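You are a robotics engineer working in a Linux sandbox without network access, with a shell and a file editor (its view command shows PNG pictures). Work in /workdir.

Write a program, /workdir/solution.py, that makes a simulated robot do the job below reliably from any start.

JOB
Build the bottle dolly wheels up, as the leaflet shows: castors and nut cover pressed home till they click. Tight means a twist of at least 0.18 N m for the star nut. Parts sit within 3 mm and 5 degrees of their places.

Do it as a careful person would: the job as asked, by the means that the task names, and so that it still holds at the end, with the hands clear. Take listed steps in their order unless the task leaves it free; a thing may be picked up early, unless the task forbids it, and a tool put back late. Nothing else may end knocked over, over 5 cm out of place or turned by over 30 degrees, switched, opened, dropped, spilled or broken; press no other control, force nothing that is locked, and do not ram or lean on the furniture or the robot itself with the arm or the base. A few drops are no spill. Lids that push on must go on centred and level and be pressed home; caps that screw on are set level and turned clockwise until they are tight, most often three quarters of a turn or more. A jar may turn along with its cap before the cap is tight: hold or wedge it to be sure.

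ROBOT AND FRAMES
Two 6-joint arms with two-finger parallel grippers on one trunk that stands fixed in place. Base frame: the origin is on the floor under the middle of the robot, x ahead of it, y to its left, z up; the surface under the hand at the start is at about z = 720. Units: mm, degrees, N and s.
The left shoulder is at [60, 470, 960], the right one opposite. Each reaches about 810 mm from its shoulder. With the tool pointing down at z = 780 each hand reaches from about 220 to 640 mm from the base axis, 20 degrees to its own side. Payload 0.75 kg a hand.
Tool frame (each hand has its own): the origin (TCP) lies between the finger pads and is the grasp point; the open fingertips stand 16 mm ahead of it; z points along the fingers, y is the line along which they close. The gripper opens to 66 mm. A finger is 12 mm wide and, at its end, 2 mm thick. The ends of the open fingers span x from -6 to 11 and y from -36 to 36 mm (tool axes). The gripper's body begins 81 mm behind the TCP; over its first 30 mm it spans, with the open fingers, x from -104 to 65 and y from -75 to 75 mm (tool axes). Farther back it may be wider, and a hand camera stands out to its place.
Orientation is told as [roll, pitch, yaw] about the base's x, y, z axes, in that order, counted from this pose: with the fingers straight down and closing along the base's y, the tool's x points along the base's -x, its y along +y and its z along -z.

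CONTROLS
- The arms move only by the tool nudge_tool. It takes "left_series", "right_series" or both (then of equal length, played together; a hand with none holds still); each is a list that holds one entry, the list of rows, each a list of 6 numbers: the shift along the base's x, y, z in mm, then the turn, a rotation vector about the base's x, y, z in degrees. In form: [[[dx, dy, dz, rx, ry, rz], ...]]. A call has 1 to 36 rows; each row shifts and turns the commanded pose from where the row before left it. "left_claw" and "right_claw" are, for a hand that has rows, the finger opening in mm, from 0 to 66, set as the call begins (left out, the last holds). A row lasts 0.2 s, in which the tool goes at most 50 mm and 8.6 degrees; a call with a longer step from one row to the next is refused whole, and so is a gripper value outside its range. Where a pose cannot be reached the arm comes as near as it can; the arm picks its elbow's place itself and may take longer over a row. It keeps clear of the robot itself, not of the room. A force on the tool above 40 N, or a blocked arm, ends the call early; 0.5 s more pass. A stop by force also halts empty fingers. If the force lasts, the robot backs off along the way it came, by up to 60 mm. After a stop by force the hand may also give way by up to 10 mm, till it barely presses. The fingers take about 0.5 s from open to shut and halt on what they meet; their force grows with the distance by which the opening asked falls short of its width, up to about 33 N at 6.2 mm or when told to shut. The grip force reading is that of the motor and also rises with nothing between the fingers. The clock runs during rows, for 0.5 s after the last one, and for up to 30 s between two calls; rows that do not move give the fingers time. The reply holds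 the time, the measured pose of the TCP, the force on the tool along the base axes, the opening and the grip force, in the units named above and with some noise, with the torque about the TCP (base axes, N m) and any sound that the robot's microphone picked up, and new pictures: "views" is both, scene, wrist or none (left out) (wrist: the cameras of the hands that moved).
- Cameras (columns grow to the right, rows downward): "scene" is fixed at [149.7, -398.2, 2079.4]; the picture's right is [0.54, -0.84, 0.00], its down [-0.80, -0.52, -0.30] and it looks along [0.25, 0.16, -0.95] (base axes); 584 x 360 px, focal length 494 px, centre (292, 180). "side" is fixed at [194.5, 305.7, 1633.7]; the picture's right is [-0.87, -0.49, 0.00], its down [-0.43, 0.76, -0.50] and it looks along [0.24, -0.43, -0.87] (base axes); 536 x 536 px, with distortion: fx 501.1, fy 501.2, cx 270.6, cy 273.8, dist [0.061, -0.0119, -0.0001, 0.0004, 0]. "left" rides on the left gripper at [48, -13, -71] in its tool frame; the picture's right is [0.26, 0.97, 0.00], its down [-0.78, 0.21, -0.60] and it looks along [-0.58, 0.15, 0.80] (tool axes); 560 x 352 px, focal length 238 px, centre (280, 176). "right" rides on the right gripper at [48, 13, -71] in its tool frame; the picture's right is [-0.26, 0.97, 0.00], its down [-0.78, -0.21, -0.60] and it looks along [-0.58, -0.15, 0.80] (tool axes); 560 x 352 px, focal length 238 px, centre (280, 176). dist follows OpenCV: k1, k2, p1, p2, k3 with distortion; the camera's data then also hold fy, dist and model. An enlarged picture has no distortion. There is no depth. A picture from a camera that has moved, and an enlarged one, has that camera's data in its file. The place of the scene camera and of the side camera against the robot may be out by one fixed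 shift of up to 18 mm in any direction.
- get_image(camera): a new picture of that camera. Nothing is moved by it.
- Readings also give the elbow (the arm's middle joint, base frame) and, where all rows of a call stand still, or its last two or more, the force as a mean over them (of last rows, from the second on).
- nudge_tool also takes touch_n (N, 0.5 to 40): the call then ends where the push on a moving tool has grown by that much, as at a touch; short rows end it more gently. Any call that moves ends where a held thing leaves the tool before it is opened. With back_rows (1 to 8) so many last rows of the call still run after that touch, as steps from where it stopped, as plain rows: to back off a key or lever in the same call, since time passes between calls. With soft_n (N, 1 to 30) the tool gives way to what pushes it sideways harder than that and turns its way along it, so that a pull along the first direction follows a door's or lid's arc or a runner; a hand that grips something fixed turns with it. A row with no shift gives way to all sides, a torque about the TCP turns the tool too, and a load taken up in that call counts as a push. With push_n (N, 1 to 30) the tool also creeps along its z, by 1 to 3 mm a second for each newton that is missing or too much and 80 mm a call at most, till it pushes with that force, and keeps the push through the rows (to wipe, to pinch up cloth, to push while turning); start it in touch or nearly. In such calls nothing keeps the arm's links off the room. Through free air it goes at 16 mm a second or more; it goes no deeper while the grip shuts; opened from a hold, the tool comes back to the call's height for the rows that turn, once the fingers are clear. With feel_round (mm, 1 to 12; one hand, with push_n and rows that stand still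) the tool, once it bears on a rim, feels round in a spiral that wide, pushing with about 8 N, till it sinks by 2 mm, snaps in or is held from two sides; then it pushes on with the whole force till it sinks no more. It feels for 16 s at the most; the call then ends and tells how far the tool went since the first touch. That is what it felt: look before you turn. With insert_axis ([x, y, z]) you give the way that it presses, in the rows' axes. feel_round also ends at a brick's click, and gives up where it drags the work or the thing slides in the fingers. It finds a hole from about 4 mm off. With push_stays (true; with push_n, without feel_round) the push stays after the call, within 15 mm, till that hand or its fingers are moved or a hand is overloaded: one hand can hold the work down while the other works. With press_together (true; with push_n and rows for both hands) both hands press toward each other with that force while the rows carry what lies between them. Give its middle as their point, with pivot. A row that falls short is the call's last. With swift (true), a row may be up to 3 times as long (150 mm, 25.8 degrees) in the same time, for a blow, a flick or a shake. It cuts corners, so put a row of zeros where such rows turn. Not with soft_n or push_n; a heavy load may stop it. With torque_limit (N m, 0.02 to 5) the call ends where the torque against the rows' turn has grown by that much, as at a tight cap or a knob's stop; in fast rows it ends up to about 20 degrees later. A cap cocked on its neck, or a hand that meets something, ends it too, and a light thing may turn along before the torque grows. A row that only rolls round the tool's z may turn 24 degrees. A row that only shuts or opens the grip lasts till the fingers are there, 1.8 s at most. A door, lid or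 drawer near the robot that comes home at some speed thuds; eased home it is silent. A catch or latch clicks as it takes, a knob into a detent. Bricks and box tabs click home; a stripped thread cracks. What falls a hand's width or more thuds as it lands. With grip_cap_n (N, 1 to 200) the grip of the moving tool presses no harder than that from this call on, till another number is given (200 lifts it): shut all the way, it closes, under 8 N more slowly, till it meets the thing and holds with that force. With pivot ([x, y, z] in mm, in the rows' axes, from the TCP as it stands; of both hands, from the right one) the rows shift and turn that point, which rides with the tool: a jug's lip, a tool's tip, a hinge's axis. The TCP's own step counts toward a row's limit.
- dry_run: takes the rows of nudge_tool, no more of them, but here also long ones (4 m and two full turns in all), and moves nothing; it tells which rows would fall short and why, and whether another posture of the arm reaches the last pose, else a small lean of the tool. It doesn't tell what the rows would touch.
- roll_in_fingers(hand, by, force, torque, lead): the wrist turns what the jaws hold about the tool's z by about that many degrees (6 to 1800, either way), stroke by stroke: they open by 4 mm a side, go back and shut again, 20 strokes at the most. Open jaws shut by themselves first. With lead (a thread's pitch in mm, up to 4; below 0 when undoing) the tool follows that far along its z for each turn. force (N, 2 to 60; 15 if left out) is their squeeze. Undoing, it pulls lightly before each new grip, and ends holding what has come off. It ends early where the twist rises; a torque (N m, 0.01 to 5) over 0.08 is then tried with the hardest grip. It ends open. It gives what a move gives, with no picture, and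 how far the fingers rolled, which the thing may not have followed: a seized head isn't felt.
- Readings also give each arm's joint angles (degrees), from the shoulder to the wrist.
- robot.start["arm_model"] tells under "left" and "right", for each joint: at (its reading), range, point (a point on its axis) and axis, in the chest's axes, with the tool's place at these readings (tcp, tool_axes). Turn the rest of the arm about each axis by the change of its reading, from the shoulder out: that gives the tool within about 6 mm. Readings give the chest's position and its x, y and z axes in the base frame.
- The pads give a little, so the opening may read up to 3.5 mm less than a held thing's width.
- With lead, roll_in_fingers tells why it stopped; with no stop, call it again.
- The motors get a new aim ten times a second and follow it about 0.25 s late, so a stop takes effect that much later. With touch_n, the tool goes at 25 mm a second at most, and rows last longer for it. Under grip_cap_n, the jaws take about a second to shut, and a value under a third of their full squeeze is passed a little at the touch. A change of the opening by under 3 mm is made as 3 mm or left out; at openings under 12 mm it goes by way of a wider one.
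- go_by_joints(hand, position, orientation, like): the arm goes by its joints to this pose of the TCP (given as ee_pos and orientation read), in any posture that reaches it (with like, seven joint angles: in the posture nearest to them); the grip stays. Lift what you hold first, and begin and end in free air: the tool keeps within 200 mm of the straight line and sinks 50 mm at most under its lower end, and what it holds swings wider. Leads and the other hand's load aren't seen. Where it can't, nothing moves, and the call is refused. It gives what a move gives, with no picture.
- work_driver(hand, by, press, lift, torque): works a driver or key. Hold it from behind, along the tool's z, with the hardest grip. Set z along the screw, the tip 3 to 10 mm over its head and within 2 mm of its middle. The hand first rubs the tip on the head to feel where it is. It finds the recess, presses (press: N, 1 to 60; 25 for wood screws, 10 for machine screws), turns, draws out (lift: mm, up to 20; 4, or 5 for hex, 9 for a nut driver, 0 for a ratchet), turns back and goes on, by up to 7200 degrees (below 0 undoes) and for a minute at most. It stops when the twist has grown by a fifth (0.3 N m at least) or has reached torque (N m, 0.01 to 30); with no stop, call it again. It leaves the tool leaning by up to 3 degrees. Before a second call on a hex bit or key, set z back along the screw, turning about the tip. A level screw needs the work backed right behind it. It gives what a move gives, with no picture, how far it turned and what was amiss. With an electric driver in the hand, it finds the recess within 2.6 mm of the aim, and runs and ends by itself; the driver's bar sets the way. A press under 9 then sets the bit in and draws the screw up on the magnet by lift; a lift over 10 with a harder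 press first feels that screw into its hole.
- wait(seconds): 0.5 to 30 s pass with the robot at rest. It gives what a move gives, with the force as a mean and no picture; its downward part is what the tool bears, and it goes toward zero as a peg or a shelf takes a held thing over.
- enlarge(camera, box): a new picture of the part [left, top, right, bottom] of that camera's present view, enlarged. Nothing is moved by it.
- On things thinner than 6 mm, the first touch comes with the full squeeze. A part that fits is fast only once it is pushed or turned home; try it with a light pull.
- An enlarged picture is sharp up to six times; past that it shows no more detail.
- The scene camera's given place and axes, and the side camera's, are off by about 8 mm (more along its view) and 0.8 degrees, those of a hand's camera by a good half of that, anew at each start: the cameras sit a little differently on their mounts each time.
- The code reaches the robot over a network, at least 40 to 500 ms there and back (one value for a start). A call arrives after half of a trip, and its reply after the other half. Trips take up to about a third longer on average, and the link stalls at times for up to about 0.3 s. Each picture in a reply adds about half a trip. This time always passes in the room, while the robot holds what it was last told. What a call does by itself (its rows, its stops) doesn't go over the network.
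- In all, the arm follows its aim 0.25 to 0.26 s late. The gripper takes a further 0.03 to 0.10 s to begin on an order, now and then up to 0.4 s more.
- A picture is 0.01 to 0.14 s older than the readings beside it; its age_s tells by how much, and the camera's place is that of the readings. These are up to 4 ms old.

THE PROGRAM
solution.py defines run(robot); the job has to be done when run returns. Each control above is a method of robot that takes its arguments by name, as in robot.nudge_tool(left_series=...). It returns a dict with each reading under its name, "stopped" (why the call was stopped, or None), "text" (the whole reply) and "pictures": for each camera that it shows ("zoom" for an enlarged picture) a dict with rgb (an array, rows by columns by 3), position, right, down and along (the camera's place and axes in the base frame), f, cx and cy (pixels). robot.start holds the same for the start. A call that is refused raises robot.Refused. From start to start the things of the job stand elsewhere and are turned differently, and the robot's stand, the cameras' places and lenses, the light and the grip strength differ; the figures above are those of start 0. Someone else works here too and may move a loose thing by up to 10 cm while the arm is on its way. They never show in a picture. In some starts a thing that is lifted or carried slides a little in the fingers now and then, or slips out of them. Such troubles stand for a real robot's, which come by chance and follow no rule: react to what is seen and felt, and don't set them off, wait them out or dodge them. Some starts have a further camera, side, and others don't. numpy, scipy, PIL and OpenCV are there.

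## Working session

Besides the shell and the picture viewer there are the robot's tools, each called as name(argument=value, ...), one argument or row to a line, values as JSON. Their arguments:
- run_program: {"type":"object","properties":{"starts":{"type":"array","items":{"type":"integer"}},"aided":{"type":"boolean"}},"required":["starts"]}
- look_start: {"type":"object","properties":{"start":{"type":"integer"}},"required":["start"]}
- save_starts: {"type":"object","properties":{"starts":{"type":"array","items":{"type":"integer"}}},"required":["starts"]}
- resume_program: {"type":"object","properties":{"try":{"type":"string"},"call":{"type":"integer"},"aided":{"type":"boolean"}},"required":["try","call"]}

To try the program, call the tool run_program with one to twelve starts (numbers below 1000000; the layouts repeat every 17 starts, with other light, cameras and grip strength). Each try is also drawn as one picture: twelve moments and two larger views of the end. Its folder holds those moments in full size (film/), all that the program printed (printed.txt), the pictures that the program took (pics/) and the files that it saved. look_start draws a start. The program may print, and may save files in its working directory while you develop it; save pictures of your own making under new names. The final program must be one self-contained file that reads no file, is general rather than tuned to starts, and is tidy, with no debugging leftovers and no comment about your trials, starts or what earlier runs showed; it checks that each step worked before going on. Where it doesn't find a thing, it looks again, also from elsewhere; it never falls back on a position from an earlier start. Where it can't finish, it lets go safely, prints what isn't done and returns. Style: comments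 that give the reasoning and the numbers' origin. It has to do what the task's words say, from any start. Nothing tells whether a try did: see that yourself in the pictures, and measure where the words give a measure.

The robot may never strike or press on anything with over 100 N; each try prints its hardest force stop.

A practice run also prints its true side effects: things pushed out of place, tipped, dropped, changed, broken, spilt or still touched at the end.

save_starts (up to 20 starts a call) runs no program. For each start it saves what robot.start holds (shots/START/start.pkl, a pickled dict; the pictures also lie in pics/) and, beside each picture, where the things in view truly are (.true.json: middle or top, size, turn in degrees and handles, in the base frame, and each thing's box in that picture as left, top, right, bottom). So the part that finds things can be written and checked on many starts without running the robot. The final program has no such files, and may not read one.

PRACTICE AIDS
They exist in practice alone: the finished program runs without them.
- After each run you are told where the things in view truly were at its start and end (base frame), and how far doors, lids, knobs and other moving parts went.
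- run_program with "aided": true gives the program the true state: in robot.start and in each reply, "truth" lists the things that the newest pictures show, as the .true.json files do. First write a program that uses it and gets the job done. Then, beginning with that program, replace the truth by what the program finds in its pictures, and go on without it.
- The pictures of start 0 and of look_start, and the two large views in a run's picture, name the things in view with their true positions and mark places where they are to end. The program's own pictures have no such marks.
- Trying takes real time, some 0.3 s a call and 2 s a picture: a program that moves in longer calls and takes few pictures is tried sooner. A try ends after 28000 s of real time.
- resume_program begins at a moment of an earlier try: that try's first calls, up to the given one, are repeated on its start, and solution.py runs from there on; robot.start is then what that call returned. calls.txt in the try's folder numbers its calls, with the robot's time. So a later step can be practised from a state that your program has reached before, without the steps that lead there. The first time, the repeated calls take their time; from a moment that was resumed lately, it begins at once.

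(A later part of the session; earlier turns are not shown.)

View /workdir/view/a.png

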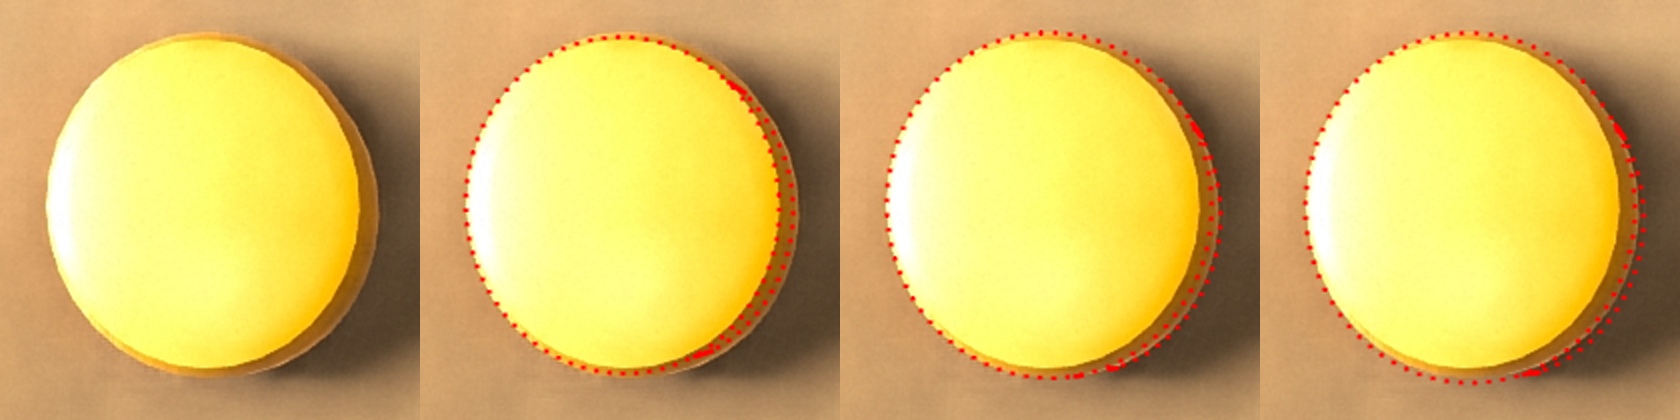

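```bash
cd /workdir; wc -l src/*.py dev/*.py; cat src/a_geom.py src/b_shape.py src/c_parts.py
```

```text
   121 src/a_geom.py
   141 src/b_shape.py
   136 src/c_parts.py
   246 src/d_vision.py
   262 src/e_hand.py
   106 src/f_bench.py
   190 src/g_look.py
   114 src/h_calibrate.py
   163 src/i_handle.py
   193 src/j_dolly.py
   239 src/k_job.py
    29 dev/base0.py
     4 dev/build.py
    63 dev/ex1.py
   117 dev/fit0.py
     8 dev/fits.py
   131 dev/hooks.py
    41 dev/kin0.py
     9 dev/logmont.py
    22 dev/m1.py
    14 dev/m2.py
     8 dev/m3.py
    30 dev/m4.py
    18 dev/m5.py
    13 dev/m6.py
    13 dev/m7.py
    14 dev/mont.py
    31 dev/off.py
    20 dev/plan.py
     6 dev/sub.py
    18 dev/t1.py
     8 dev/t10.py
     8 dev/t11.py
     6 dev/t12.py
    11 dev/t2.py
    29 dev/t3.py
     8 dev/t4.py
    16 dev/t5.py
    28 dev/t6.py
     9 dev/t7.py
    32 dev/t9.py
    46 dev/v0.py
  2721 total
import copy
import functools
import itertools

import cv2
import numpy as np
from scipy.optimize import least_squares
from scipy.spatial import ConvexHull, cKDTree
from scipy.spatial.transform import Rotation

# ---------------------------------------------------------------------------------------------
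# Geometry. Poses are 4 x 4 matrices, lengths mm, angles degrees.
# ---------------------------------------------------------------------------------------------

UP = np.array([0.0, 0.0, 1.0])
DOWN_AXES = np.diag([-1.0, 1.0, -1.0])  # the tool's axes at orientation [0, 0, 0]


def unit(v):
    v = np.asarray(v, float)
    return v / np.maximum(np.linalg.norm(v, axis=-1, keepdims=True), 1e-12)


def rot(vector):
    return Rotation.from_rotvec(np.asarray(vector, float), degrees=True).as_matrix()


def rotvec(matrix):
    return Rotation.from_matrix(matrix).as_rotvec(degrees=True)


def about(axis, angle):
    """Rotation about the x, y or z axis (0, 1, 2); the angle may be an array."""
    angle = np.radians(np.asarray(angle, float))
    i, j = (axis + 1) % 3, (axis + 2) % 3
    m = np.zeros(angle.shape + (3, 3))
    m[..., axis, axis] = 1
    m[..., i, i] = m[..., j, j] = np.cos(angle)
    m[..., j, i] = np.sin(angle)
    m[..., i, j] = -np.sin(angle)
    return m


def rx(angle):
    return about(0, angle)


def ry(angle):
    return about(1, angle)


def rz(angle):
    return about(2, angle)


def pose(position=(0, 0, 0), axes=None):
    position = np.asarray(position, float)
    axes = np.eye(3) if axes is None else np.asarray(axes)
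    t = np.zeros(np.broadcast_shapes(position.shape[:-1], axes.shape[:-2]) + (4, 4))
    t[..., :3, :3], t[..., :3, 3], t[..., 3, 3] = axes, position, 1
    return t


def inv(t):
    back = np.swapaxes(t[..., :3, :3], -1, -2)
    return pose(-(back @ t[..., :3, 3:])[..., 0], back)


def place(t, points):
    return np.asarray(points, float) @ t[:3, :3].T + t[:3, 3]


def shifted(t, shift):
    return pose(shift) @ t


def turned(t, vector, centre):
    """The pose t, turned by a rotation vector about a point."""
    return pose(centre, rot(vector)) @ pose(-np.asarray(centre, float)) @ t


def heading(v):
    return np.degrees(np.arctan2(v[..., 1], v[..., 0]))


def wrap(angle, period=360.0):
    return (angle + period / 2) % period - period / 2


def angle_between(a, b):
    return np.degrees(np.arccos(np.clip(np.sum(unit(a) * unit(b), -1), -1, 1)))


def swing(a, b):
    """The smallest rotation vector that takes direction a to direction b."""
    return unit(np.cross(a, b)) * angle_between(a, b)


def nearest_turn(where, like, repeats):
    """A pose turned about its own z, by whole steps of so many to a turn (0: by any amount), to
    come nearest to another."""
    turn = heading((where[:3, :3].T @ like[:3, :3])[:, 0])
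    return where @ pose(axes=rz(turn - wrap(turn, 360 / repeats) if repeats else turn))


def circle(radius, centre=(0, 0), start=0.0, end=360.0, step=10.0):
    a = np.radians(np.linspace(start, end, int(np.ceil(abs(end - start) / step)) + 1))
    return np.stack([np.cos(a), np.sin(a)], 1) * radius + centre


def prism(outline, low, high):
    return np.vstack([np.c_[outline, np.full(len(outline), float(z))] for z in (low, high)])


def lathe(profile, centre=(0, 0), step=10.0):
    """Corners of a body of revolution about z from its (radius, height) pairs."""
    return np.vstack([prism(circle(r, centre, step=step)[:-1], z, z) for r, z in profile])


def box(x, y, z):
    return np.array(list(itertools.product(x, y, z)), float)


# ---------------------------------------------------------------------------------------------
# Shapes: unions of convex solids, with samples along the edges that a picture can show.
# ---------------------------------------------------------------------------------------------

PAINTS = ('yellow', 'blue', 'brown', 'dark', 'tyre', 'grey')


class Shape:
    """A part's model. Each solid is (corners, colour); each hole is the (centre, radius, normal)
    of a round rim in one of its faces, or up to 2 mm under it."""

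    def __init__(self, solids, holes=(), spacing=1.5, crispness=1.0):
        self.crispness = crispness  # how much better than most shapes' its edges show
        self.corners, self.planes, self.colours, self._sketches = [], [], [], {}
        edges, skin = [], []
        for corners, colour in solids:
            hull = ConvexHull(np.unique(np.round(corners, 6), axis=0))
            self.corners.append(hull.points[hull.vertices])
            self.planes.append(np.unique(np.round(hull.equations, 5), axis=0))
            self.colours.append(colour)
            edges += self._hull_edges(hull)
            skin.append(self._hull_skin(hull, 2 * spacing))
        for centre, radius, normal in holes:
            normal = np.array(normal, float)
            axes = rot(swing(UP, normal)) if normal[2] > -0.99 else rx(180)
            rim = np.c_[circle(radius), np.zeros(37)] @ axes.T + centre
            edges += [(a, b, normal, normal, True) for a, b in zip(rim, rim[1:])]
        self._sample_edges(edges, spacing)
        self.skin, self.skin_normals = (np.vstack(c) for c in zip(*skin))
        self.skin_colours = np.repeat(self.colours, [len(s[0]) for s in skin])
        outer = self.depth(self.skin + 0.2 * self.skin_normals) < 0
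        self.skin, self.skin_normals = self.skin[outer], self.skin_normals[outer]
        self.skin_colours = self.skin_colours[outer]
        every = np.vstack(self.corners)
        self.hull = every[ConvexHull(every).vertices]
        self.centre = (every.min(0) + every.max(0)) / 2
        self.radius = np.linalg.norm(every - self.centre, axis=1).max()

    @staticmethod
    def _hull_edges(hull):
        """Edges as (end, end, normal, normal, sharp). A soft edge shows only as an outline."""
        found = []
        for face, others in enumerate(hull.neighbors):
            for opposite, other in enumerate(others):
                n1, n2 = hull.equations[face, :3], hull.equations[other, :3]
                if other > face and n1 @ n2 < 0.9999:
                    a, b = hull.points[np.delete(hull.simplices[face], opposite)]
                    found.append((a, b, n1, n2, n1 @ n2 < 0.8))
        return found

    @staticmethod
    def _hull_skin(hull, spacing):
        """Points spread evenly over the surface, with their normals."""
        a, b, c = np.moveaxis(hull.points[hull.simplices], 1, 0)
        area = np.cumsum(np.linalg.norm(np.cross(b - a, c - a), axis=1) / 2)
        k = np.arange(int(area[-1] / spacing ** 2) + 1) + 0.5
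        face = np.searchsorted(area, k / len(k) * area[-1])
        u, v = np.sqrt(k * 0.7548776662 % 1)[:, None], (k * 0.5698402910 % 1)[:, None]
        return a[face] * (1 - u) + (b[face] * (1 - v) + c[face] * v) * u, hull.equations[face, :3]

    def _sample_edges(self, edges, spacing):
        a, b, n1, n2, sharp = (np.array(c) for c in zip(*edges))
        length = np.linalg.norm(b - a, axis=1)
        count = np.maximum(1, np.round(length / spacing).astype(int))
        e = np.repeat(np.arange(len(a)), count)
        part = np.concatenate([(np.arange(n) + 0.5) / n for n in count])[:, None]
        points = a[e] + (b - a)[e] * part
        # Drop what is buried, and seams where two solids are flush: there, material fills half
        # of a small ring round the edge.
        across = np.cross(unit(b - a), n1)[e]
        ring = circle(0.3, start=15, end=345, step=30)
        rim = (n1 == n2).all(1)[e]
        surface = points + n1[e] * (rim * np.clip(self.depth(points), 0, 2))[:, None]
        filled = sum(self.depth(surface + u * n1[e] + v * across) > 0 for u, v in ring)
        keep = (filled < len(ring)) & ~(sharp[e] & (filled == len(ring) // 2) & ~rim)
        e = e[keep]
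        self.points, self.surface, self.tangents = points[keep], surface[keep], unit(b - a)[e]
        self.normals, self.sharp = np.stack([n1[e], n2[e]]), sharp[e]
        self.lengths = (length / count)[e]

    def depth(self, points, least=-4.0):
        """How far each point lies inside the shape; below 0, down to least, about how far outside."""
        depth = np.full(len(points), least)
        for corners, planes in zip(self.corners, self.planes):
            near = np.maximum(corners.min(0) - points, points - corners.max(0)).max(1) < -least
            depth[near] = np.maximum(depth[near], -(points[near] @ planes[:, :3].T + planes[:, 3]).max(1))
        return depth

    def distance(self, points, limit):
        """About how far outside the nearest of the points is, if that is less than limit."""
        points = points[np.linalg.norm(points - self.centre, axis=1) < self.radius + max(limit, 0)]
        for corners, planes in zip(self.corners, self.planes) if len(points) else ():
            near = points[np.maximum(corners.min(0) - points, points - corners.max(0)).max(1) < limit]
            limit = (near @ planes[:, :3].T + planes[:, 3]).max(1).min(initial=limit)
        return limit

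    def hides(self, eye, points, swell=-0.15):
        """Whether the shape, grown by swell, lies between the eye and each point."""
        hidden = np.zeros(len(points), bool)
        rays = eye - points
        for corners, planes in zip(self.corners, self.planes):
            middle = corners.mean(0)
            size = np.linalg.norm(corners - middle, axis=1).max() + max(swell, 0)
            off = np.linalg.norm(np.cross(middle - points, unit(rays)), axis=1)
            near = np.flatnonzero(~hidden & (off < size))
            height = points[near] @ planes[:, :3].T + planes[:, 3] - swell
            slope = rays[near] @ planes[:, :3].T
            cut = -height / np.where(np.abs(slope) < 1e-9, 1e-9, slope)
            enters = np.where(slope < -1e-9, cut, 0).max(1, initial=0)
            leaves = np.where(slope >= -1e-9, cut, 1).min(1, initial=1)
            hidden[near] = enters < leaves
        return hidden

    def visible_edges(self, eye):
        front = np.sum(self.normals * unit(eye - self.points), 2) > 0.02
        seen = np.flatnonzero(np.where(self.sharp, front.any(0), front[0] != front[1]))
        return seen[~self.hides(eye, self.surface[seen])]

    def visible_skin(self, eye):
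        seen = np.flatnonzero(np.sum(self.skin_normals * unit(eye - self.skin), 1) > 0.25)
        return seen[~self.hides(eye, self.skin[seen])]

    def sketch(self, eye):
        """A few edge and skin samples that show from about this direction, with the skin samples'
        paints and weights. They are kept, since a search asks for the same directions again."""
        key = tuple(np.round(unit(eye - self.centre) * 6).astype(int))
        if key not in self._sketches:
            eye = self.centre + unit(key) * np.linalg.norm(eye - self.centre)
            edges, skin = self.visible_edges(eye), self.visible_skin(eye)
            groups = [skin[self.skin_colours[skin] == paint] for paint in PAINTS]
            groups = [thinned(g, min(24, int(2 * len(g) ** 0.5))) for g in groups]
            paints = np.repeat(np.arange(len(PAINTS)), [len(g) for g in groups])
            self._sketches[key] = (thinned(edges, 90), np.concatenate(groups), paints,
                                   np.full(len(paints), 1 / max(len(paints), 1)))
        return self._sketches[key]


def thinned(items, count):
    return items[np.linspace(0, len(items) - 1, min(count, len(items))).astype(int)]


# ---------------------------------------------------------------------------------------------
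# The parts, with dimensions measured from close pictures. Each has its origin at the bottom, on
# its axis, and z up as it sits in the finished dolly.
# ---------------------------------------------------------------------------------------------

TABLE = 720.0  # as the task gives it; the calibration measures heights from here
TRAY_FLOOR = 4.0
ARM_RADIUS, SOCKET_X, DOLLY_RADIUS = 88.4, 49.0, 152.4
DECK = 27.0  # the height of the hub's boss and of the mounted arms
STEM = 18.0


def hub_solids():
    rim, half_slot = 62.0, 15.7
    solids = [lathe([(rim, 0), (rim, 5.2)], step=6), lathe([(16.9, 5.2), (16.9, 26.8)]),
              lathe([(6.5, 26.8), (6.5, 49.4), (5.6, 51)], step=15)]
    corner = np.degrees(np.arcsin(half_slot / rim))
    wedge = np.vstack([circle(rim, start=corner, end=72 - corner, step=6),
                       circle(half_slot / np.sin(np.radians(36)), start=36, end=36)])
    for k in range(5):
        solids += [prism(wedge, 5.2, 26.6) @ rz(72 * k).T,
                   lathe([(3.95, 5.2), (3.95, 23.3), (3.3, 24.6)], (42.2, 0), step=20) @ rz(72 * k).T]
    return [(s, 'grey') for s in solids], []


def arm_solids():
    outline = np.vstack([circle(15.3, (SOCKET_X, 0), -90, 90), [(-64.4, 15.3), (-64.4, -15.3)]])
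    return ([(prism(outline, 5.2, DECK), 'blue'), (lathe([(15.3, 0), (15.3, 5.2)], (SOCKET_X, 0)), 'blue')],
            [((-46.2, 0, DECK), 4.5, UP), ((SOCKET_X, 0, DECK - 1.4), 5.6, UP)])


def plate_solids():
    return ([(lathe([(52, 0), (52, 4)], step=6), 'grey'), (lathe([(18.7, 4), (18.7, 15)]), 'grey')],
            [((0, 0, 15), 7.2, UP)])


def nut_solids():
    point = np.array([(0, 0), (14.9, 8.6), (22.3, 2), (22.3, -2), (14.9, -8.6)])
    solids = [lathe([(23, 0), (23, 2)]), lathe([(6.5, 14.5), (6.5, 21)], step=15)]
    solids += [prism(point, 2, 14.5) @ rz(60 * k).T for k in range(6)]
    return [(s, 'dark') for s in solids], []


def cover_solids():
    return [(lathe([(14, 0), (14, 10.5)]), 'yellow')], []


def castor_solids():
    """The wheel trails towards +x and its axle lies along y."""
    ear = np.vstack([circle(10.6, (7.7, 49), 0, 180, 15), [(-12.4, 24), (13, 24)]])
    tread = [(16.8 + 3.2 * np.cos(a), side * (5.9 + 3.2 * np.sin(a)))
             for a in np.radians([0, 22, 45, 68, 90]) for side in (1, -1)]
    sideways = [(prism(ear, 11.1, 13.9), 'dark'), (prism(ear, -11.1, -13.9), 'dark'),
                (lathe(tread, (9.9, 52)), 'tyre'), (lathe([(13.4, -9.4), (13.4, 9.4)], (9.9, 52)), 'yellow')]
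    solids = [(corners @ rx(90).T, paint) for corners, paint in sideways]
    solids += [(lathe([(4.4, 0), (5.4, 1.5), (5.4, STEM)], step=20), 'steel'),
               (lathe([(12.9, STEM), (12.9, 24)], step=15), 'steel'),
               (box((-12.4, 13), (-11.1, 11.1), (24, 27)), 'dark')]
    return solids, [((9.9, side * 13.9, 52), 3, (0, side, 0)) for side in (1, -1)]


def tray_solids():
    solids = [box((-155.5, 155.5), (-103.5, 103.5), (0, TRAY_FLOOR))]
    for side in (1, -1):
        solids += [box((side * 155.5, side * 153.5), (-103.5, 103.5), (TRAY_FLOOR, 11)),
                   box((-153.5, 153.5), (side * 103.5, side * 101.5), (TRAY_FLOOR, 11))]
    return [(s, 'brown') for s in solids], []


def rack_solids():
    """The tray that also holds the block with the castors' holes."""
    holes = [(34.7, -62), (34.7, 0), (34.7, 62), (106.5, -31), (106.5, 31)]
    return (tray_solids()[0] + [(box((9.4, 134.4), (-97.3, 97.3), (TRAY_FLOOR, 24)), 'wood')],
            [((x, y, 24), 6, UP) for x, y in holes])


class Kind:
    """A kind of thing: its model, how often it repeats in a turn about z (0: it is round), and
    its usual and its rare stances, each as groups of (turns, height of what it stands on)."""

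    def __init__(self, name, model, spacing, repeats, usual, rare=(), crispness=1.0):
        self.name, self.model, self.repeats = name, model, repeats
        self.shape = Shape(*model, spacing, crispness)
        self.usual, self.rare = ([pose([0, 0, TABLE + floor - (self.shape.hull @ r[2]).min()], r)
                                  for turns, floor in groups for r in turns] for groups in (usual, rare))

    def nearest_twin(self, where, like):
        """Of the poses that look the same as this one, the one nearest to another."""
        return nearest_turn(where, like, self.repeats)


def yawed(step, leans=(np.eye(3),), span=360):
    return [rz(a) @ lean for a in np.arange(0, span, step) for lean in leans]


LEVEL = [np.eye(3)]
LYING = yawed(15, [ry(tilt) @ rz(roll) for tilt in (70, 90, 110) for roll in range(0, 360, 30)])
HUB = Kind('hub', hub_solids(), 1.5, 5, [(yawed(8, span=72), 0)])
# A loose arm slopes by nearly 3 degrees, since its round end stands on the socket's boss.
ARM = Kind('arm', arm_solids(), 1.5, 1, [(yawed(6, [ry(-2.6)]), 3)],
           [(yawed(6, [rx(90), rx(-90), rx(180)]), 2), (yawed(6), 20), (yawed(6, [ry(12), ry(-14)]), 0)], 1.15)
PLATE = Kind('clamp plate', plate_solids(), 1.5, 0, [(LEVEL, 4)], [(LEVEL, 26), (yawed(30, [rx(12)]), 2)])
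NUT = Kind('star nut', nut_solids(), 1.0, 6, [(yawed(12, span=60), 4)],
           [(yawed(12, span=60), 28), (yawed(30, [rx(158), rx(90)]), 2)])
COVER = Kind('nut cover', cover_solids(), 1.0, 0, [(LEVEL, 4)], [(LEVEL, 28), (yawed(20, [rx(90)], 180), 2)])
CASTOR = Kind('castor', castor_solids(), 1.0, 1, [(yawed(15), 6), (LYING, 2)], [(LYING, 24)])
TRAY = Kind('arm tray', tray_solids(), 4.0, 2, [(yawed(4, span=180), 0)])
RACK = Kind('castor tray', rack_solids(), 4.0, 1, [(yawed(4), 0)])


def assembly(members):
    """The kind of thing that (kind, pose) pairs make together."""
    solids = [(place(at, corners), paint) for kind, at in members for corners, paint in kind.model[0]]
    holes = [(place(at, centre), radius, at[:3, :3] @ normal)
             for kind, at in members for centre, radius, normal in kind.model[1]]
    return Kind('dolly', (solids, holes), 2.0, 1, [(yawed(3), 0)])


# The gripper in its tool frame, from the task's figures and from pictures of it. A finger is a
# wedge whose inner face, at y = 0, leans outward behind the pad.
FINGER_CORNERS = np.vstack([box((-6, 6), (0, 2), (16,)), box((-11, 12), (0, 9), (-2,)),
                            box((-22, 25), (3, 24), (-40,)), box((-28, 33), (4, 27), (-52, -66)),
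                            box((-24, 28), (4, 27), (-80,))])
FINGERS = [Shape([(FINGER_CORNERS * [1, side, 1], 'dark')], spacing=2.5) for side in (1, -1)]
PALM = Shape([(box((-37, 37), (-79, 79), (-108, -78)), 'dark'),    # the fingers' rail
              (box((-40, 40), (-32, 32), (-235, -108)), 'dark'),   # the wrist
              (box((-113, -40), (-29, 29), (-153, -106)), 'dark'),  # the bracket behind
              (box((37, 69), (-26, 26), (-97, -70)), 'dark')],     # the camera
             spacing=6.0)
FOREARM = Shape([(box((-40, 40), (-40, 40), (-330, 30)), 'dark')], spacing=10.0)
# The deck that the arms stand on reaches out over the table's edge.
ROBOT_DECK = Shape([(box((-260, 188), (-610, 610), (780, 836)), 'dark')], spacing=60.0)
# The leaflet is an A3 card that leans back by 27 degrees; this wall, leaning by 20, stands for it.
WALL = Shape([(box((0, 200), (-330, 330), (-100, 330)) @ ry(20).T, 'white')], spacing=60.0)
```

```bash
cd /workdir; cat src/d_vision.py src/e_hand.py
```

```text
# ---------------------------------------------------------------------------------------------
# Vision: parts are found by matching their models' edges and colours to a picture.
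# ---------------------------------------------------------------------------------------------

def ramp(value, low, high):
    return np.clip((value - low) / (high - low), 0, 1)


def camera_pose(data):
    u, _, v = np.linalg.svd(np.array([data['right'], data['down'], data['along']]).T)
    return pose(data['position'], u @ v)


def sample(image, pixels):
    pixels = pixels.astype(np.float32)
    return cv2.remap(image, pixels[..., 0], pixels[..., 1], cv2.INTER_LINEAR,
                     borderMode=cv2.BORDER_REPLICATE)


class View:
    """A camera's lens and pose, and the (shape, pose) pairs that may be in the way of what is
    looked for."""

    def __init__(self, data, camera, blockers=()):
        self.pose, self.blockers = camera, list(blockers)
        self.f, self.centre = data['f'], np.array([data['cx'], data['cy']]) - 0.5
        self.size = np.array(data['rgb'].shape[1::-1])

    def project(self, points):
        v = (points - self.pose[:3, 3]) @ self.pose[:3, :3]
        return v[..., :2] / np.maximum(v[..., 2:], 1e-3) * self.f + self.centre

    def shows(self, points):
        """Which of the points are in the frame and not hidden."""
        pixels = self.project(points)
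        free = ((pixels > 3) & (pixels < self.size - 4)).all(1)
        for shape, where in self.blockers:
            back = inv(where)
            free[free] = ~shape.hides(place(back, self.pose[:3, 3]), place(back, points[free]), 0.8)
        return free

    def scale(self, point):
        """Pixels per mm at a point."""
        return self.f / max((point - self.pose[:3, 3]) @ self.pose[:3, 2], 1)


class Picture(View):
    """A view with its undistorted image."""

    def __init__(self, data, camera, blockers=()):
        super().__init__(data, camera, blockers)
        self.rgb = data['rgb']
        # On a log scale an edge is as strong in shade as in sunlight.
        self.log = cv2.GaussianBlur(np.log(self.rgb.astype(np.float32) + 25), (0, 0), 0.8)

    def colours(self):
        """For each paint, how well each pixel suits it. The ranges overlap generously, for the
        light's colour and strength vary."""
        r, g, b = np.moveaxis(cv2.GaussianBlur(self.rgb.astype(np.float32) + 8, (0, 0), 0.8), 2, 0)
        warmth, gold, light = (r - b) / (r + b), (g - b) / (g + b), (r + g + b) / 3
        neutral = ramp(warmth, 0.30, 0.20) * ramp(warmth, -0.22, -0.12)
        return {'yellow': ramp(gold + 0.12 * ramp(r, 225, 255), 0.21, 0.31) * ramp(r, 70, 110),  # glare pales it
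                'blue': ramp(warmth, -0.10, -0.22) * ramp(gold, -0.02, -0.07),
                'brown': ramp(warmth, 0.10, 0.18) * ramp(gold, 0.34, 0.26),
                'dark': ramp(light, 115, 80) * ramp(np.abs(warmth), 0.36, 0.24),
                'tyre': neutral * ramp(light, 45, 70) * ramp(light, 190, 150),
                'grey': neutral * ramp(light, 60, 95)}

    def behind(self, blockers):
        """The same picture, knowing of more things in the way."""
        picture = copy.copy(self)
        picture.colours, picture.blockers = self.colours, self.blockers + list(blockers)
        return picture


def offset(a, b, centre):
    """Shift and turn, about the body's point centre, that take pose b to pose a."""
    return np.r_[place(a, centre) - place(b, centre), rotvec(a[:3, :3] @ b[:3, :3].T)]


def moved(t, step, centre):
    return shifted(turned(t, step[3:], place(t, centre)), step[:3])


class Sighting:
    """A fitted pose. edges and colour are the shares of the visible edges and surface that the
    picture bears out, seen is the share of the edges that were in view, and information is the
    inverse covariance of the pose that the picture alone gives."""

    def __init__(self, where, edges=0.0, colour=0.0, seen=0.0, information=None):
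        self.pose, self.edges, self.colour, self.seen = where, edges, colour, seen
        self.information = information

    @property
    def score(self):
        return (2 * self.edges + self.colour) / 3


def edge_evidence(picture, shape, where, reach):
    """Searches across each visible model edge for steps in brightness. Returns the places of
    the steps (pixels), their strengths (0 to 1), how a change of pose moves each edge, each
    sample's length in pixels, and the share of the edges in view."""
    index = shape.visible_edges(place(inv(where), picture.pose[:3, 3]))
    free = picture.shows(place(where, shape.points[index]))
    seen = shape.lengths[index][free].sum() / max(shape.lengths[index].sum(), 1e-9)
    index = index[free]
    if len(index) < 12:
        return None
    points = place(where, shape.points[index])
    pixels = picture.project(points)
    along = (picture.project(points + 0.1 * shape.tangents[index] @ where[:3, :3].T) - pixels) * 10
    lengths, along = np.linalg.norm(along, axis=1) * shape.lengths[index], unit(along)
    across = along[:, ::-1] * [1, -1]
    steps = np.arange(-reach - 2, reach + 3)
    line = pixels[:, None] + steps[:, None] * across[:, None]
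    profile = sum(sample(picture.log, line + k * along[:, None]) for k in (-1.5, 0, 1.5)) / 3
    slope = np.linalg.norm(profile[:, 2:] - profile[:, :-2], axis=2) / 2
    a, b, c = slope[:, :-2], slope[:, 1:-1], slope[:, 2:]
    peak = (b > a) & (b >= c)
    places = steps[2:-2] + peak * 0.5 * (a - c) / np.minimum(a - 2 * b + c, -1e-9)
    strengths = peak * b ** 2 / (b ** 2 + 0.03 ** 2)  # 0.03 a pixel is well over the grain
    v = place(inv(picture.pose), points)
    pull = np.c_[across, -np.sum(across * v[:, :2], 1) / v[:, 2]] * picture.f / v[:, 2:]
    pull = pull @ picture.pose[:3, :3].T
    jacobian = np.c_[pull, np.radians(np.cross(points - place(where, shape.centre), pull))]
    return places, strengths, jacobian, lengths, seen


def colour_match(picture, shape, where):
    index = shape.visible_skin(place(inv(where), picture.pose[:3, 3]))
    index = index[picture.shows(place(where, shape.skin[index]))]
    pixels = picture.project(place(where, shape.skin[index]))
    shares, weights = [0.0], [1e-3]
    for paint, suits in picture.colours.items():
        own = pixels[shape.skin_colours[index] == paint]
        if len(own):
            shares.append(sample(suits, own[None]).mean())
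            weights.append(len(own) ** 0.5)  # small patches tell as much as they can
    return np.average(shares, weights=weights)


def fit(picture, shape, where, spread, prior=None, capture=4.0):
    """Fits a pose to the picture's edges, from at most about capture mm off. The edges pull
    first from afar and then from ever nearer. spread is the doubt about the prior pose: six
    standard deviations along and about the base's axes, or a covariance."""
    prior = where if prior is None else prior
    spread = np.asarray(spread, float)
    stiffness = np.diag(spread ** -2) if spread.ndim == 1 else np.linalg.inv(spread)
    widest = np.clip(capture * picture.scale(place(where, shape.centre)) / 1.5, 1.5, 14)
    for width in np.geomspace(widest, 1.0, 2 + int(np.log(widest) / np.log(1.7))):
        evidence = edge_evidence(picture, shape, where, int(2.5 * width + 2))
        if evidence is None:
            return Sighting(where)
        places, strengths, jacobian, lengths, seen = evidence
        pull_back, step = stiffness @ offset(prior, where, shape.centre), np.zeros(6)
        for _ in range(6):
            votes = strengths * np.exp(-0.5 * ((places - (jacobian @ step)[:, None]) / width) ** 2)
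            total = votes.sum(1)
            # Errors along an edge go together: count one measurement for every 20 pixels.
            weights = total / (total + 0.3) * lengths / 20 / (0.7 * width) ** 2
            information = jacobian.T @ (jacobian * weights[:, None])
            targets = np.sum(votes * places, 1) / (total + 1e-9)
            step = np.linalg.solve(information + stiffness, jacobian.T @ (weights * targets) + pull_back)
        where = moved(where, step, shape.centre)
    support = (strengths * np.exp(-0.5 * ((places - (jacobian @ step)[:, None]) / 1.2) ** 2)).max(1)
    return Sighting(where, np.average(support, weights=lengths) / shape.crispness,
                    colour_match(picture, shape, where), seen, information)


def plan_features(picture, centre, height, half, grain):
    """The picture as seen on a level plane at this height, in cells of grain mm: eight layers
    for edges by their direction, then one for each paint."""
    ticks = np.arange(-half, half + 1) * grain
    grid = np.stack([*np.meshgrid(ticks + centre[0], ticks + centre[1], indexing='ij'),
                     np.full((len(ticks),) * 2, height)], -1)
    pixels = picture.project(grid)
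    blur = max(0.3, 0.4 * grain * picture.scale(np.r_[centre[:2], height]))
    plan = sample(cv2.GaussianBlur(picture.log, (0, 0), blur), pixels)
    gx, gy = cv2.Sobel(plan, -1, 0, 1) / 8, cv2.Sobel(plan, -1, 1, 0) / 8
    energy = np.sum(gx * gx + gy * gy, 2) + 0.04 ** 2
    c, s = np.sum(gx * gx - gy * gy, 2) / energy, np.sum(2 * gx * gy, 2) / energy
    edges = [np.maximum(c * np.cos(a) + s * np.sin(a), 0) ** 2 for a in np.arange(8) * np.pi / 4]
    edges = np.array([cv2.GaussianBlur(cv2.dilate(e.astype(np.float32), None), (0, 0), 0.8) for e in edges])
    paints = [sample(cv2.GaussianBlur(p, (0, 0), blur), pixels) for p in picture.colours.values()]
    # Print and clutter have edges in all directions, so only the excess in one direction counts.
    layers = np.concatenate([1.5 * (edges - 0.7 * edges.mean(0)), paints]).astype(np.float32)
    coarse = grid[::4, ::4]
    free = picture.shows(coarse.reshape(-1, 3)).reshape(coarse.shape[:2])
    hidden = ~np.kron(free, np.ones((4, 4), bool))[:len(ticks), :len(ticks)]
    layers[:8, hidden], layers[8:, hidden] = 0.15, 0.3
    return layers


def template(picture, shape, where, height, grain):
    """The layers, cells (from the shape's centre) and weights at which plan_features should be
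    high when the shape has this pose."""
    eye, middle = picture.pose[:3, 3], place(where, shape.centre)
    edges, skin, paints, weights = shape.sketch(place(inv(where), eye))

    def on_plane(points):
        points = place(where, points)
        return (eye + (points - eye) * (height - eye[2]) / (points[:, 2:] - eye[2]) - middle)[:, :2]

    spots = on_plane(shape.points[edges])
    ways = heading(on_plane(shape.points[edges] + 0.1 * shape.tangents[edges]) - spots) + 90
    layers = np.r_[np.round(ways / 22.5) % 8, 8 + paints].astype(int)
    cells = np.round(np.vstack([spots, on_plane(shape.skin[skin])]) / grain).astype(int)
    return layers, cells, np.r_[np.full(len(edges), 0.6 / len(edges)), 0.4 * weights].astype(np.float32)


def sweep(picture, shape, stances, centre, reach, count):
    """Tries each stance (a pose, of which the turn and height count) at every place within
    reach of centre, and returns the count best as (score, pose)."""
    grain = np.clip(shape.radius / 22, 1.0, 2.5)
    height = np.mean([place(s, shape.centre)[2] for s in stances])
    # One template serves for a tile so small that the view's direction changes by 10 degrees.
    distance = np.linalg.norm(picture.pose[:3, 3] - [*centre[:2], height])
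    tiles = int(np.ceil(reach / (0.18 * distance)))
    span = int(np.ceil(reach / tiles / grain / 2)) * 2
    rim = int(2.2 * shape.radius / grain)
    half = span + rim
    i, j = (a.ravel() for a in np.meshgrid(*[np.arange(-span, span + 1, 2 if reach > 15 else 1)] * 2))
    found = []
    for tile in itertools.product((np.arange(tiles) * 2 + 1 - tiles) * reach / tiles, repeat=2):
        middle = np.r_[np.asarray(centre[:2]) + tile, height]
        corners = middle + box((-span * grain, 0, span * grain), (-span * grain, 0, span * grain), (0,))
        if not picture.shows(corners).any():
            continue
        layers, side = plan_features(picture, middle, height, half, grain).ravel(), 2 * half + 1
        best, which, poses = np.full(len(i), -1.0), np.zeros(len(i), int), []
        for k, stance in enumerate(stances):
            poses.append(shifted(stance, [*(middle - place(stance, shape.centre))[:2], 0]))
            kinds, cells, weights = template(picture, shape, poses[-1], height, grain)
            cells = np.clip(cells, -rim, rim) + half
            scores = layers[(i * side + j)[:, None] + ((kinds * side + cells[:, 0]) * side + cells[:, 1])] @ weights
            top = scores.argmax()
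            found.append((scores[top], shifted(poses[k], [i[top] * grain, j[top] * grain, 0])))
            which[scores > best], best = k, np.maximum(best, scores)
        for _ in range(count):
            top = best.argmax()
            found.append((best[top], shifted(poses[which[top]], [i[top] * grain, j[top] * grain, 0])))
            best[np.hypot(i - i[top], j - j[top]) * grain < 14] = -1
    return sorted(found, key=lambda f: -f[0])


# ---------------------------------------------------------------------------------------------
# The arms. Link lengths and joint ranges are those of robot.start["arm_model"].
# ---------------------------------------------------------------------------------------------

SHOULDERS = {'left': np.array([60.0, 470.0, 960.0]), 'right': np.array([60.0, -470.0, 960.0])}
LENSES = {'left': np.array([48.1, -12.7, -71.0]), 'right': np.array([48.1, 12.7, -71.0])}  # in the tool's frame
UPPER_ARM, FOREARM_LENGTH, HAND_LENGTH = np.array([60.0, 0.0, 300.0]), 300.0, 199.7
# The ranges less a margin, which also keeps the elbow and the wrist from standing straight.
LOWEST, HIGHEST = np.array([-120, -45, 26, -150, 14, -171]), np.array([120, 67, 150, 150, 120, 171])
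# How far each joint trails its aim because of friction, as measured in free air.
PLAY = np.array([0.22, 0.6, 0.45, 0.14, 0.12, 0.3])
STIFFNESS = np.array([60, 265, 227, 10, 37, 10])  # N m per radian


class Setback(Exception):
    """A step did not work; it may be worth another attempt."""


class Lost(Setback):
    """A thing has left the fingers, or is not to be seen near its last place."""

    def __init__(self, thing):
        super().__init__(f'lost track of the {thing.kind.name}')
        self.thing = thing


def forearm(side, q):
    """The forearm's pose, with its origin at the wrist."""
    upper = rz(q[..., 0]) @ ry(q[..., 1])
    lower = upper @ ry(q[..., 2])
    return pose(SHOULDERS[side] + upper @ UPPER_ARM + lower[..., 2] * FOREARM_LENGTH, lower)


def forward(side, q):
    wrist = pose(axes=rz(q[..., 3]) @ ry(q[..., 4]) @ rz(q[..., 5]))
    return forearm(side, q) @ wrist @ pose([0, 0, HAND_LENGTH])


def inverse(side, t):
    """The joint angles, elbow up and wrist bent down, for tool poses. Where a pose is too far,
    the elbow comes out straight, which is outside its range."""
    w = t[..., :3, 3] - t[..., :3, 2] * HAND_LENGTH - SHOULDERS[side]
    upper, kink = np.linalg.norm(UPPER_ARM), np.arctan2(UPPER_ARM[0], UPPER_ARM[2])
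    cosine = (np.sum(w * w, -1) - upper ** 2 - FOREARM_LENGTH ** 2) / (2 * upper * FOREARM_LENGTH)
    bend = np.arccos(np.clip(cosine, -1, 1))
    pitch = (np.arctan2(np.hypot(w[..., 0], w[..., 1]), w[..., 2])
             - np.arctan2(FOREARM_LENGTH * np.sin(bend), upper + FOREARM_LENGTH * np.cos(bend)))
    a, b, c = heading(w), np.degrees(pitch - kink), np.degrees(bend + kink)
    m = np.swapaxes(rz(a) @ ry(b + c), -1, -2) @ t[..., :3, :3]
    return np.stack([a, b, c, heading(m[..., 2]), np.degrees(np.arccos(np.clip(m[..., 2, 2], -1, 1))),
                     heading(m[..., 2, :] * [-1, 1, 1])], -1)


def sag(q):
    """How far its own weight bends the shoulder and the elbow, as measured in free air."""
    upper, lower = np.sin(np.radians([q[1] + 11, q[1] + q[2]]))
    return np.array([0, 0.9 * upper + 0.42 * lower, 0.47 * lower, 0, 0, 0])


def bend(side, q, force):
    """How far beyond a posture the joints must aim for the tool to push with a force there."""
    levers = (forward(side, q + 0.01 * np.eye(6)) - forward(side, q))[:, :3, 3] / np.radians(0.01)
    return np.degrees(levers @ force / 1000 / STIFFNESS)


def strain(q):
    """A cost for postures near the ends of the joints' ranges; infinite beyond them."""
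    room = np.minimum(q - LOWEST, HIGHEST - q) / [10, 8, 16, 30, 20, 12]
    return np.where((room > 0).all(-1), np.sum(np.clip(1 - room, 0, 1) ** 2, -1), np.inf)


class Hand:
    """One arm. q is what its joints read; the true angles are q + offsets, and base is a
    shift that makes it agree with the other arm. aim is the posture that its motors were last
    given, from which the next rows are counted."""

    def __init__(self, robot, side):
        self.robot, self.side = robot, side
        self.offsets, self.base = np.zeros(6), np.zeros(3)
        # The thing in the fingers, its pose in the tool's frame, its width between them, and the
        # sort of grip.
        self.load, self.hold, self.girth, self.grips = None, None, 0.0, None
        # The readings and the camera's data tell the tool's place up to 1.2 mm apart, by a fixed bias.
        self.lens, self.bias = robot.start['pictures'][side], np.zeros(3)
        self.take(robot.start)
        self.bias = camera_pose(self.lens)[:3, 3] - place(self.tool, LENSES[side])
        self.take(robot.start)
        self.mount = self.given_mount = inv(self.tool) @ camera_pose(self.lens)
        self.aim, self.opening = self.q - sag(self.q), self.width

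    def take(self, reply):
        """Takes over the readings of a reply."""
        axes = Rotation.from_euler('xyz', reply[self.side + '_orientation'], degrees=True).as_matrix()
        self.read(pose(reply[self.side + '_ee_pos'] + self.bias, axes @ DOWN_AXES))
        self.width = reply[self.side + '_grip_width']
        self.force = np.array(reply[self.side + '_wrist_force'])
        self.moment = np.array(reply[self.side + '_moment'])
        self.stopped, self.text = reply.get('stopped'), reply.get('text', '')

    def read(self, tool):
        self.q = inverse(self.side, tool)
        if self.load:
            self.load.pose = self.tool @ self.hold

    @property
    def tool(self):
        return self.tool_at(self.q)

    def tool_at(self, q):
        return shifted(forward(self.side, q + self.offsets), self.base)

    def joints(self, tool):
        return inverse(self.side, shifted(tool, -self.base)) - self.offsets

    def strain(self, tool):
        q = self.joints(tool)
        return np.where(q[..., 2] + self.offsets[2] > 22, strain(q), np.inf)

    def play(self, aims, rest=0, opening=None, **options):
        """Sends the motors through these aims, then holds still for some rows. Returns whether
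        all rows ran."""
        poses = forward(self.side, np.array([self.aim, *aims]))
        rows = [np.round(offset(b, a, np.zeros(3)), 4).tolist() for a, b in zip(poses, poses[1:])]
        rows += [[0.0] * 6] * rest
        if opening is not None:
            self.opening = options[self.side + '_claw'] = float(np.clip(opening, 0, 66))
        for first in range(0, len(rows), 36):
            self.take(self.robot.nudge_tool(**{self.side + '_series': [rows[first:first + 36]]}, **options))
            if self.stopped:  # the robot then aims at where the hand is
                self.aim = self.q
                return False
        self.aim = np.array([self.aim, *aims])[-1]
        return True

    def in_rows(self, aims, pace):
        """These aims with as many more between them as keep the rows within pace mm, and within
        the 8.6 degrees that a row may turn."""
        rows = [self.aim]
        for aim in aims:
            last = rows[-1]
            for count in itertools.count(1):
                part = np.linspace(last, aim, count + 1)
                poses = forward(self.side, part)
                turns = Rotation.from_matrix(poses[1:, :3, :3] @ np.swapaxes(poses[:-1, :3, :3], 1, 2))
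                if (np.linalg.norm(np.diff(poses[:, :3, 3], axis=0), axis=1).max() <= pace
                        and np.degrees(turns.magnitude().max()) <= min(8.4, 2 + pace / 3)):
                    break
            rows += list(part[1:])
        return rows[1:]

    def follow(self, path, pace=45.0, rest=0, opening=None):
        """Goes through these postures in free air, aiming off by each joint's sag and play."""
        aims, last, lead = [], self.q, np.clip((self.aim + sag(self.q) - self.q) / PLAY, -1, 1)
        for q in path:
            lead = np.clip(lead + (q - last) / 0.15, -1, 1)
            aims.append(q - sag(q) + lead * PLAY)
            last = q
        self.check(self.play(self.in_rows(aims, pace), rest, opening))
        # In free air the true aim is within the play of the reading; this keeps the count honest.
        self.aim = np.clip(self.aim, *(self.q - sag(self.q) + side * 1.3 * PLAY for side in (-1, 1)))

    def check(self, completed):
        if self.load and self.width < self.girth - 6:
            thing, self.load = self.load, None
            raise Lost(thing)
        if not completed:
            raise Setback(f'the {self.side} hand was stopped: {self.stopped}')

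    def straight(self, tool, step=25.0):
        """The postures along a straight line from here to a pose."""
        change = offset(tool, self.tool, np.zeros(3))
        count = int(max(np.linalg.norm(change[:3]) / step, np.linalg.norm(change[3:]) / 7)) + 1
        return [self.joints(moved(self.tool, change * k / count, np.zeros(3))) for k in range(1, count + 1)]

    def shift(self, *steps, pace=8.0, rest=1, **options):
        """Shifts the aim without turning it. Against something, each mm gives about a newton."""
        poses, at = [], forward(self.side, self.aim)
        for step in steps:
            count = int(np.linalg.norm(step) / pace) + 1
            poses += [shifted(at, np.multiply(step, k / count)) for k in range(1, count + 1)]
            at = poses[-1]
        return self.play(inverse(self.side, np.array(poses)), rest, **options)

    def relax(self):
        """Aims at where the hand is, so that it neither pushes nor jumps when it lets go."""
        self.play(self.in_rows([self.q - sag(self.q)], 8.0), 1)

    def press(self, tools, push, pace=6.0, **options):
        """Goes through poses at which something holds the tool up, pushing down with a force.
        Aiming the tool deeper would also tilt it, as the shoulder gives more than the wrist; so
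        each joint aims ahead by its own share."""
        aims = [q - sag(q) + bend(self.side, q, -push * UP) for q in self.joints(np.array(tools))]
        return self.play(self.in_rows(aims, pace), 2, **options)

    def axes_of_approach(self, tool, way):
        """Sideways, outward from the shoulder, and way itself, bent a little if that spares
        the elbow from dragging."""
        outward = unit(forearm(self.side, self.joints(tool))[:3, 3] - SHOULDERS[self.side])
        if abs(way @ outward) < 0.1:
            way = unit(way - outward * (way @ outward))
        return np.array([unit(np.cross(outward, way)), unit(outward - way * (way @ outward)), way])

    def run_up(self, aim, axes):
        """Backs off and comes up to an aim. The swerve leaves the waist and the elbow free of
        tension, and the straight part takes up the shoulder's play."""
        stops = [shifted(aim, np.dot([swerve, swerve, -back], axes))
                 for back, swerve in ((22, -5), (22, -5), (16, 1.5), (12, 1.5), (8, 0), (4, 0), (0, 0))]
        first, *others = inverse(self.side, np.array(stops))
        self.check(self.play([*self.in_rows([first], 25.0), *others]))

    def line_up(self, tool, way, distance, point=(0, 0, 0), within=0.5):
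        """Gets ready to move a point of the tool into this pose, along way, from a distance.
        Returns the step that then remains.

        Friction lets the hand stop some mm off, and swallows small corrections or even reverses
        them. But the same run-up gives the same miss; so the hand repeats its run-up, aiming off
        by the last miss."""
        axes = self.axes_of_approach(tool, way)
        start = shifted(tool, -axes[2] * distance)
        goal = self.joints(start)
        lead = np.clip((goal - self.joints(shifted(start, -8 * axes[2]))) / PLAY, -1, 1) * PLAY
        aim, gain = forward(self.side, goal - sag(goal) + lead), 1.0
        for attempt in range(8):
            self.run_up(aim, axes)
            miss = offset(start, self.tool, point)
            if attempt < 2 and np.linalg.norm(miss[3:]) > 0.9:  # turns go in steps of over half a degree
                aim = moved(aim, miss, point)
            elif np.all(np.abs(axes[:2] @ miss[:3]) < np.array([1, 1.8]) * within * (1 + attempt / 6)):
                break
            else:  # run-ups scatter by 0.4 mm, so later misses count for less
                aim, gain = shifted(aim, gain * miss[:3]), max(0.4, 0.6 * gain)
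        return axes[2] * (axes[2] @ offset(tool, self.tool, point)[:3])

    def grip(self, opening, **options):
        self.play([], 1, opening, **options)

    def fingers(self, tool=None, opening=None):
        tool, opening = self.tool if tool is None else tool, self.width if opening is None else opening
        return [(finger, tool @ pose([0, side * opening / 2, 0])) for finger, side in zip(FINGERS, (1, -1))]

    def body(self, q):
        return [(PALM, self.tool_at(q)), (FOREARM, shifted(forearm(self.side, q + self.offsets), self.base))]

    def picture(self, points):
        """A picture from this hand's camera, enlarged about these points. Its data tell the
        present pose."""
        data = enlarged(self.robot, self.side, self.lens, self.tool @ self.mount, points)
        self.read(camera_pose(data) @ inv(self.given_mount))
        return Picture(data, self.tool @ self.mount, self.fingers())


def enlarged(robot, name, lens, camera, points):
    """The part of a camera's view that holds these points. Enlarged pictures are free of
    distortion and stay sharp up to six times."""
    size, v = np.array(lens['rgb'].shape[1::-1], float), place(inv(camera), points)
    pixels = np.clip(v[:, :2] / np.maximum(v[:, 2:], 5) * lens['f'] + [lens['cx'], lens['cy']], 0, size)
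    half = size / 2 * np.clip(np.max(np.ptp(pixels, axis=0) / size), 1 / 6, 1)
    middle = np.clip((pixels.min(0) + pixels.max(0)) / 2, half, size - half)
    reply = robot.enlarge(camera=name, box=np.r_[middle - half, middle + half].round(1).tolist())
    return reply['pictures']['zoom']
```

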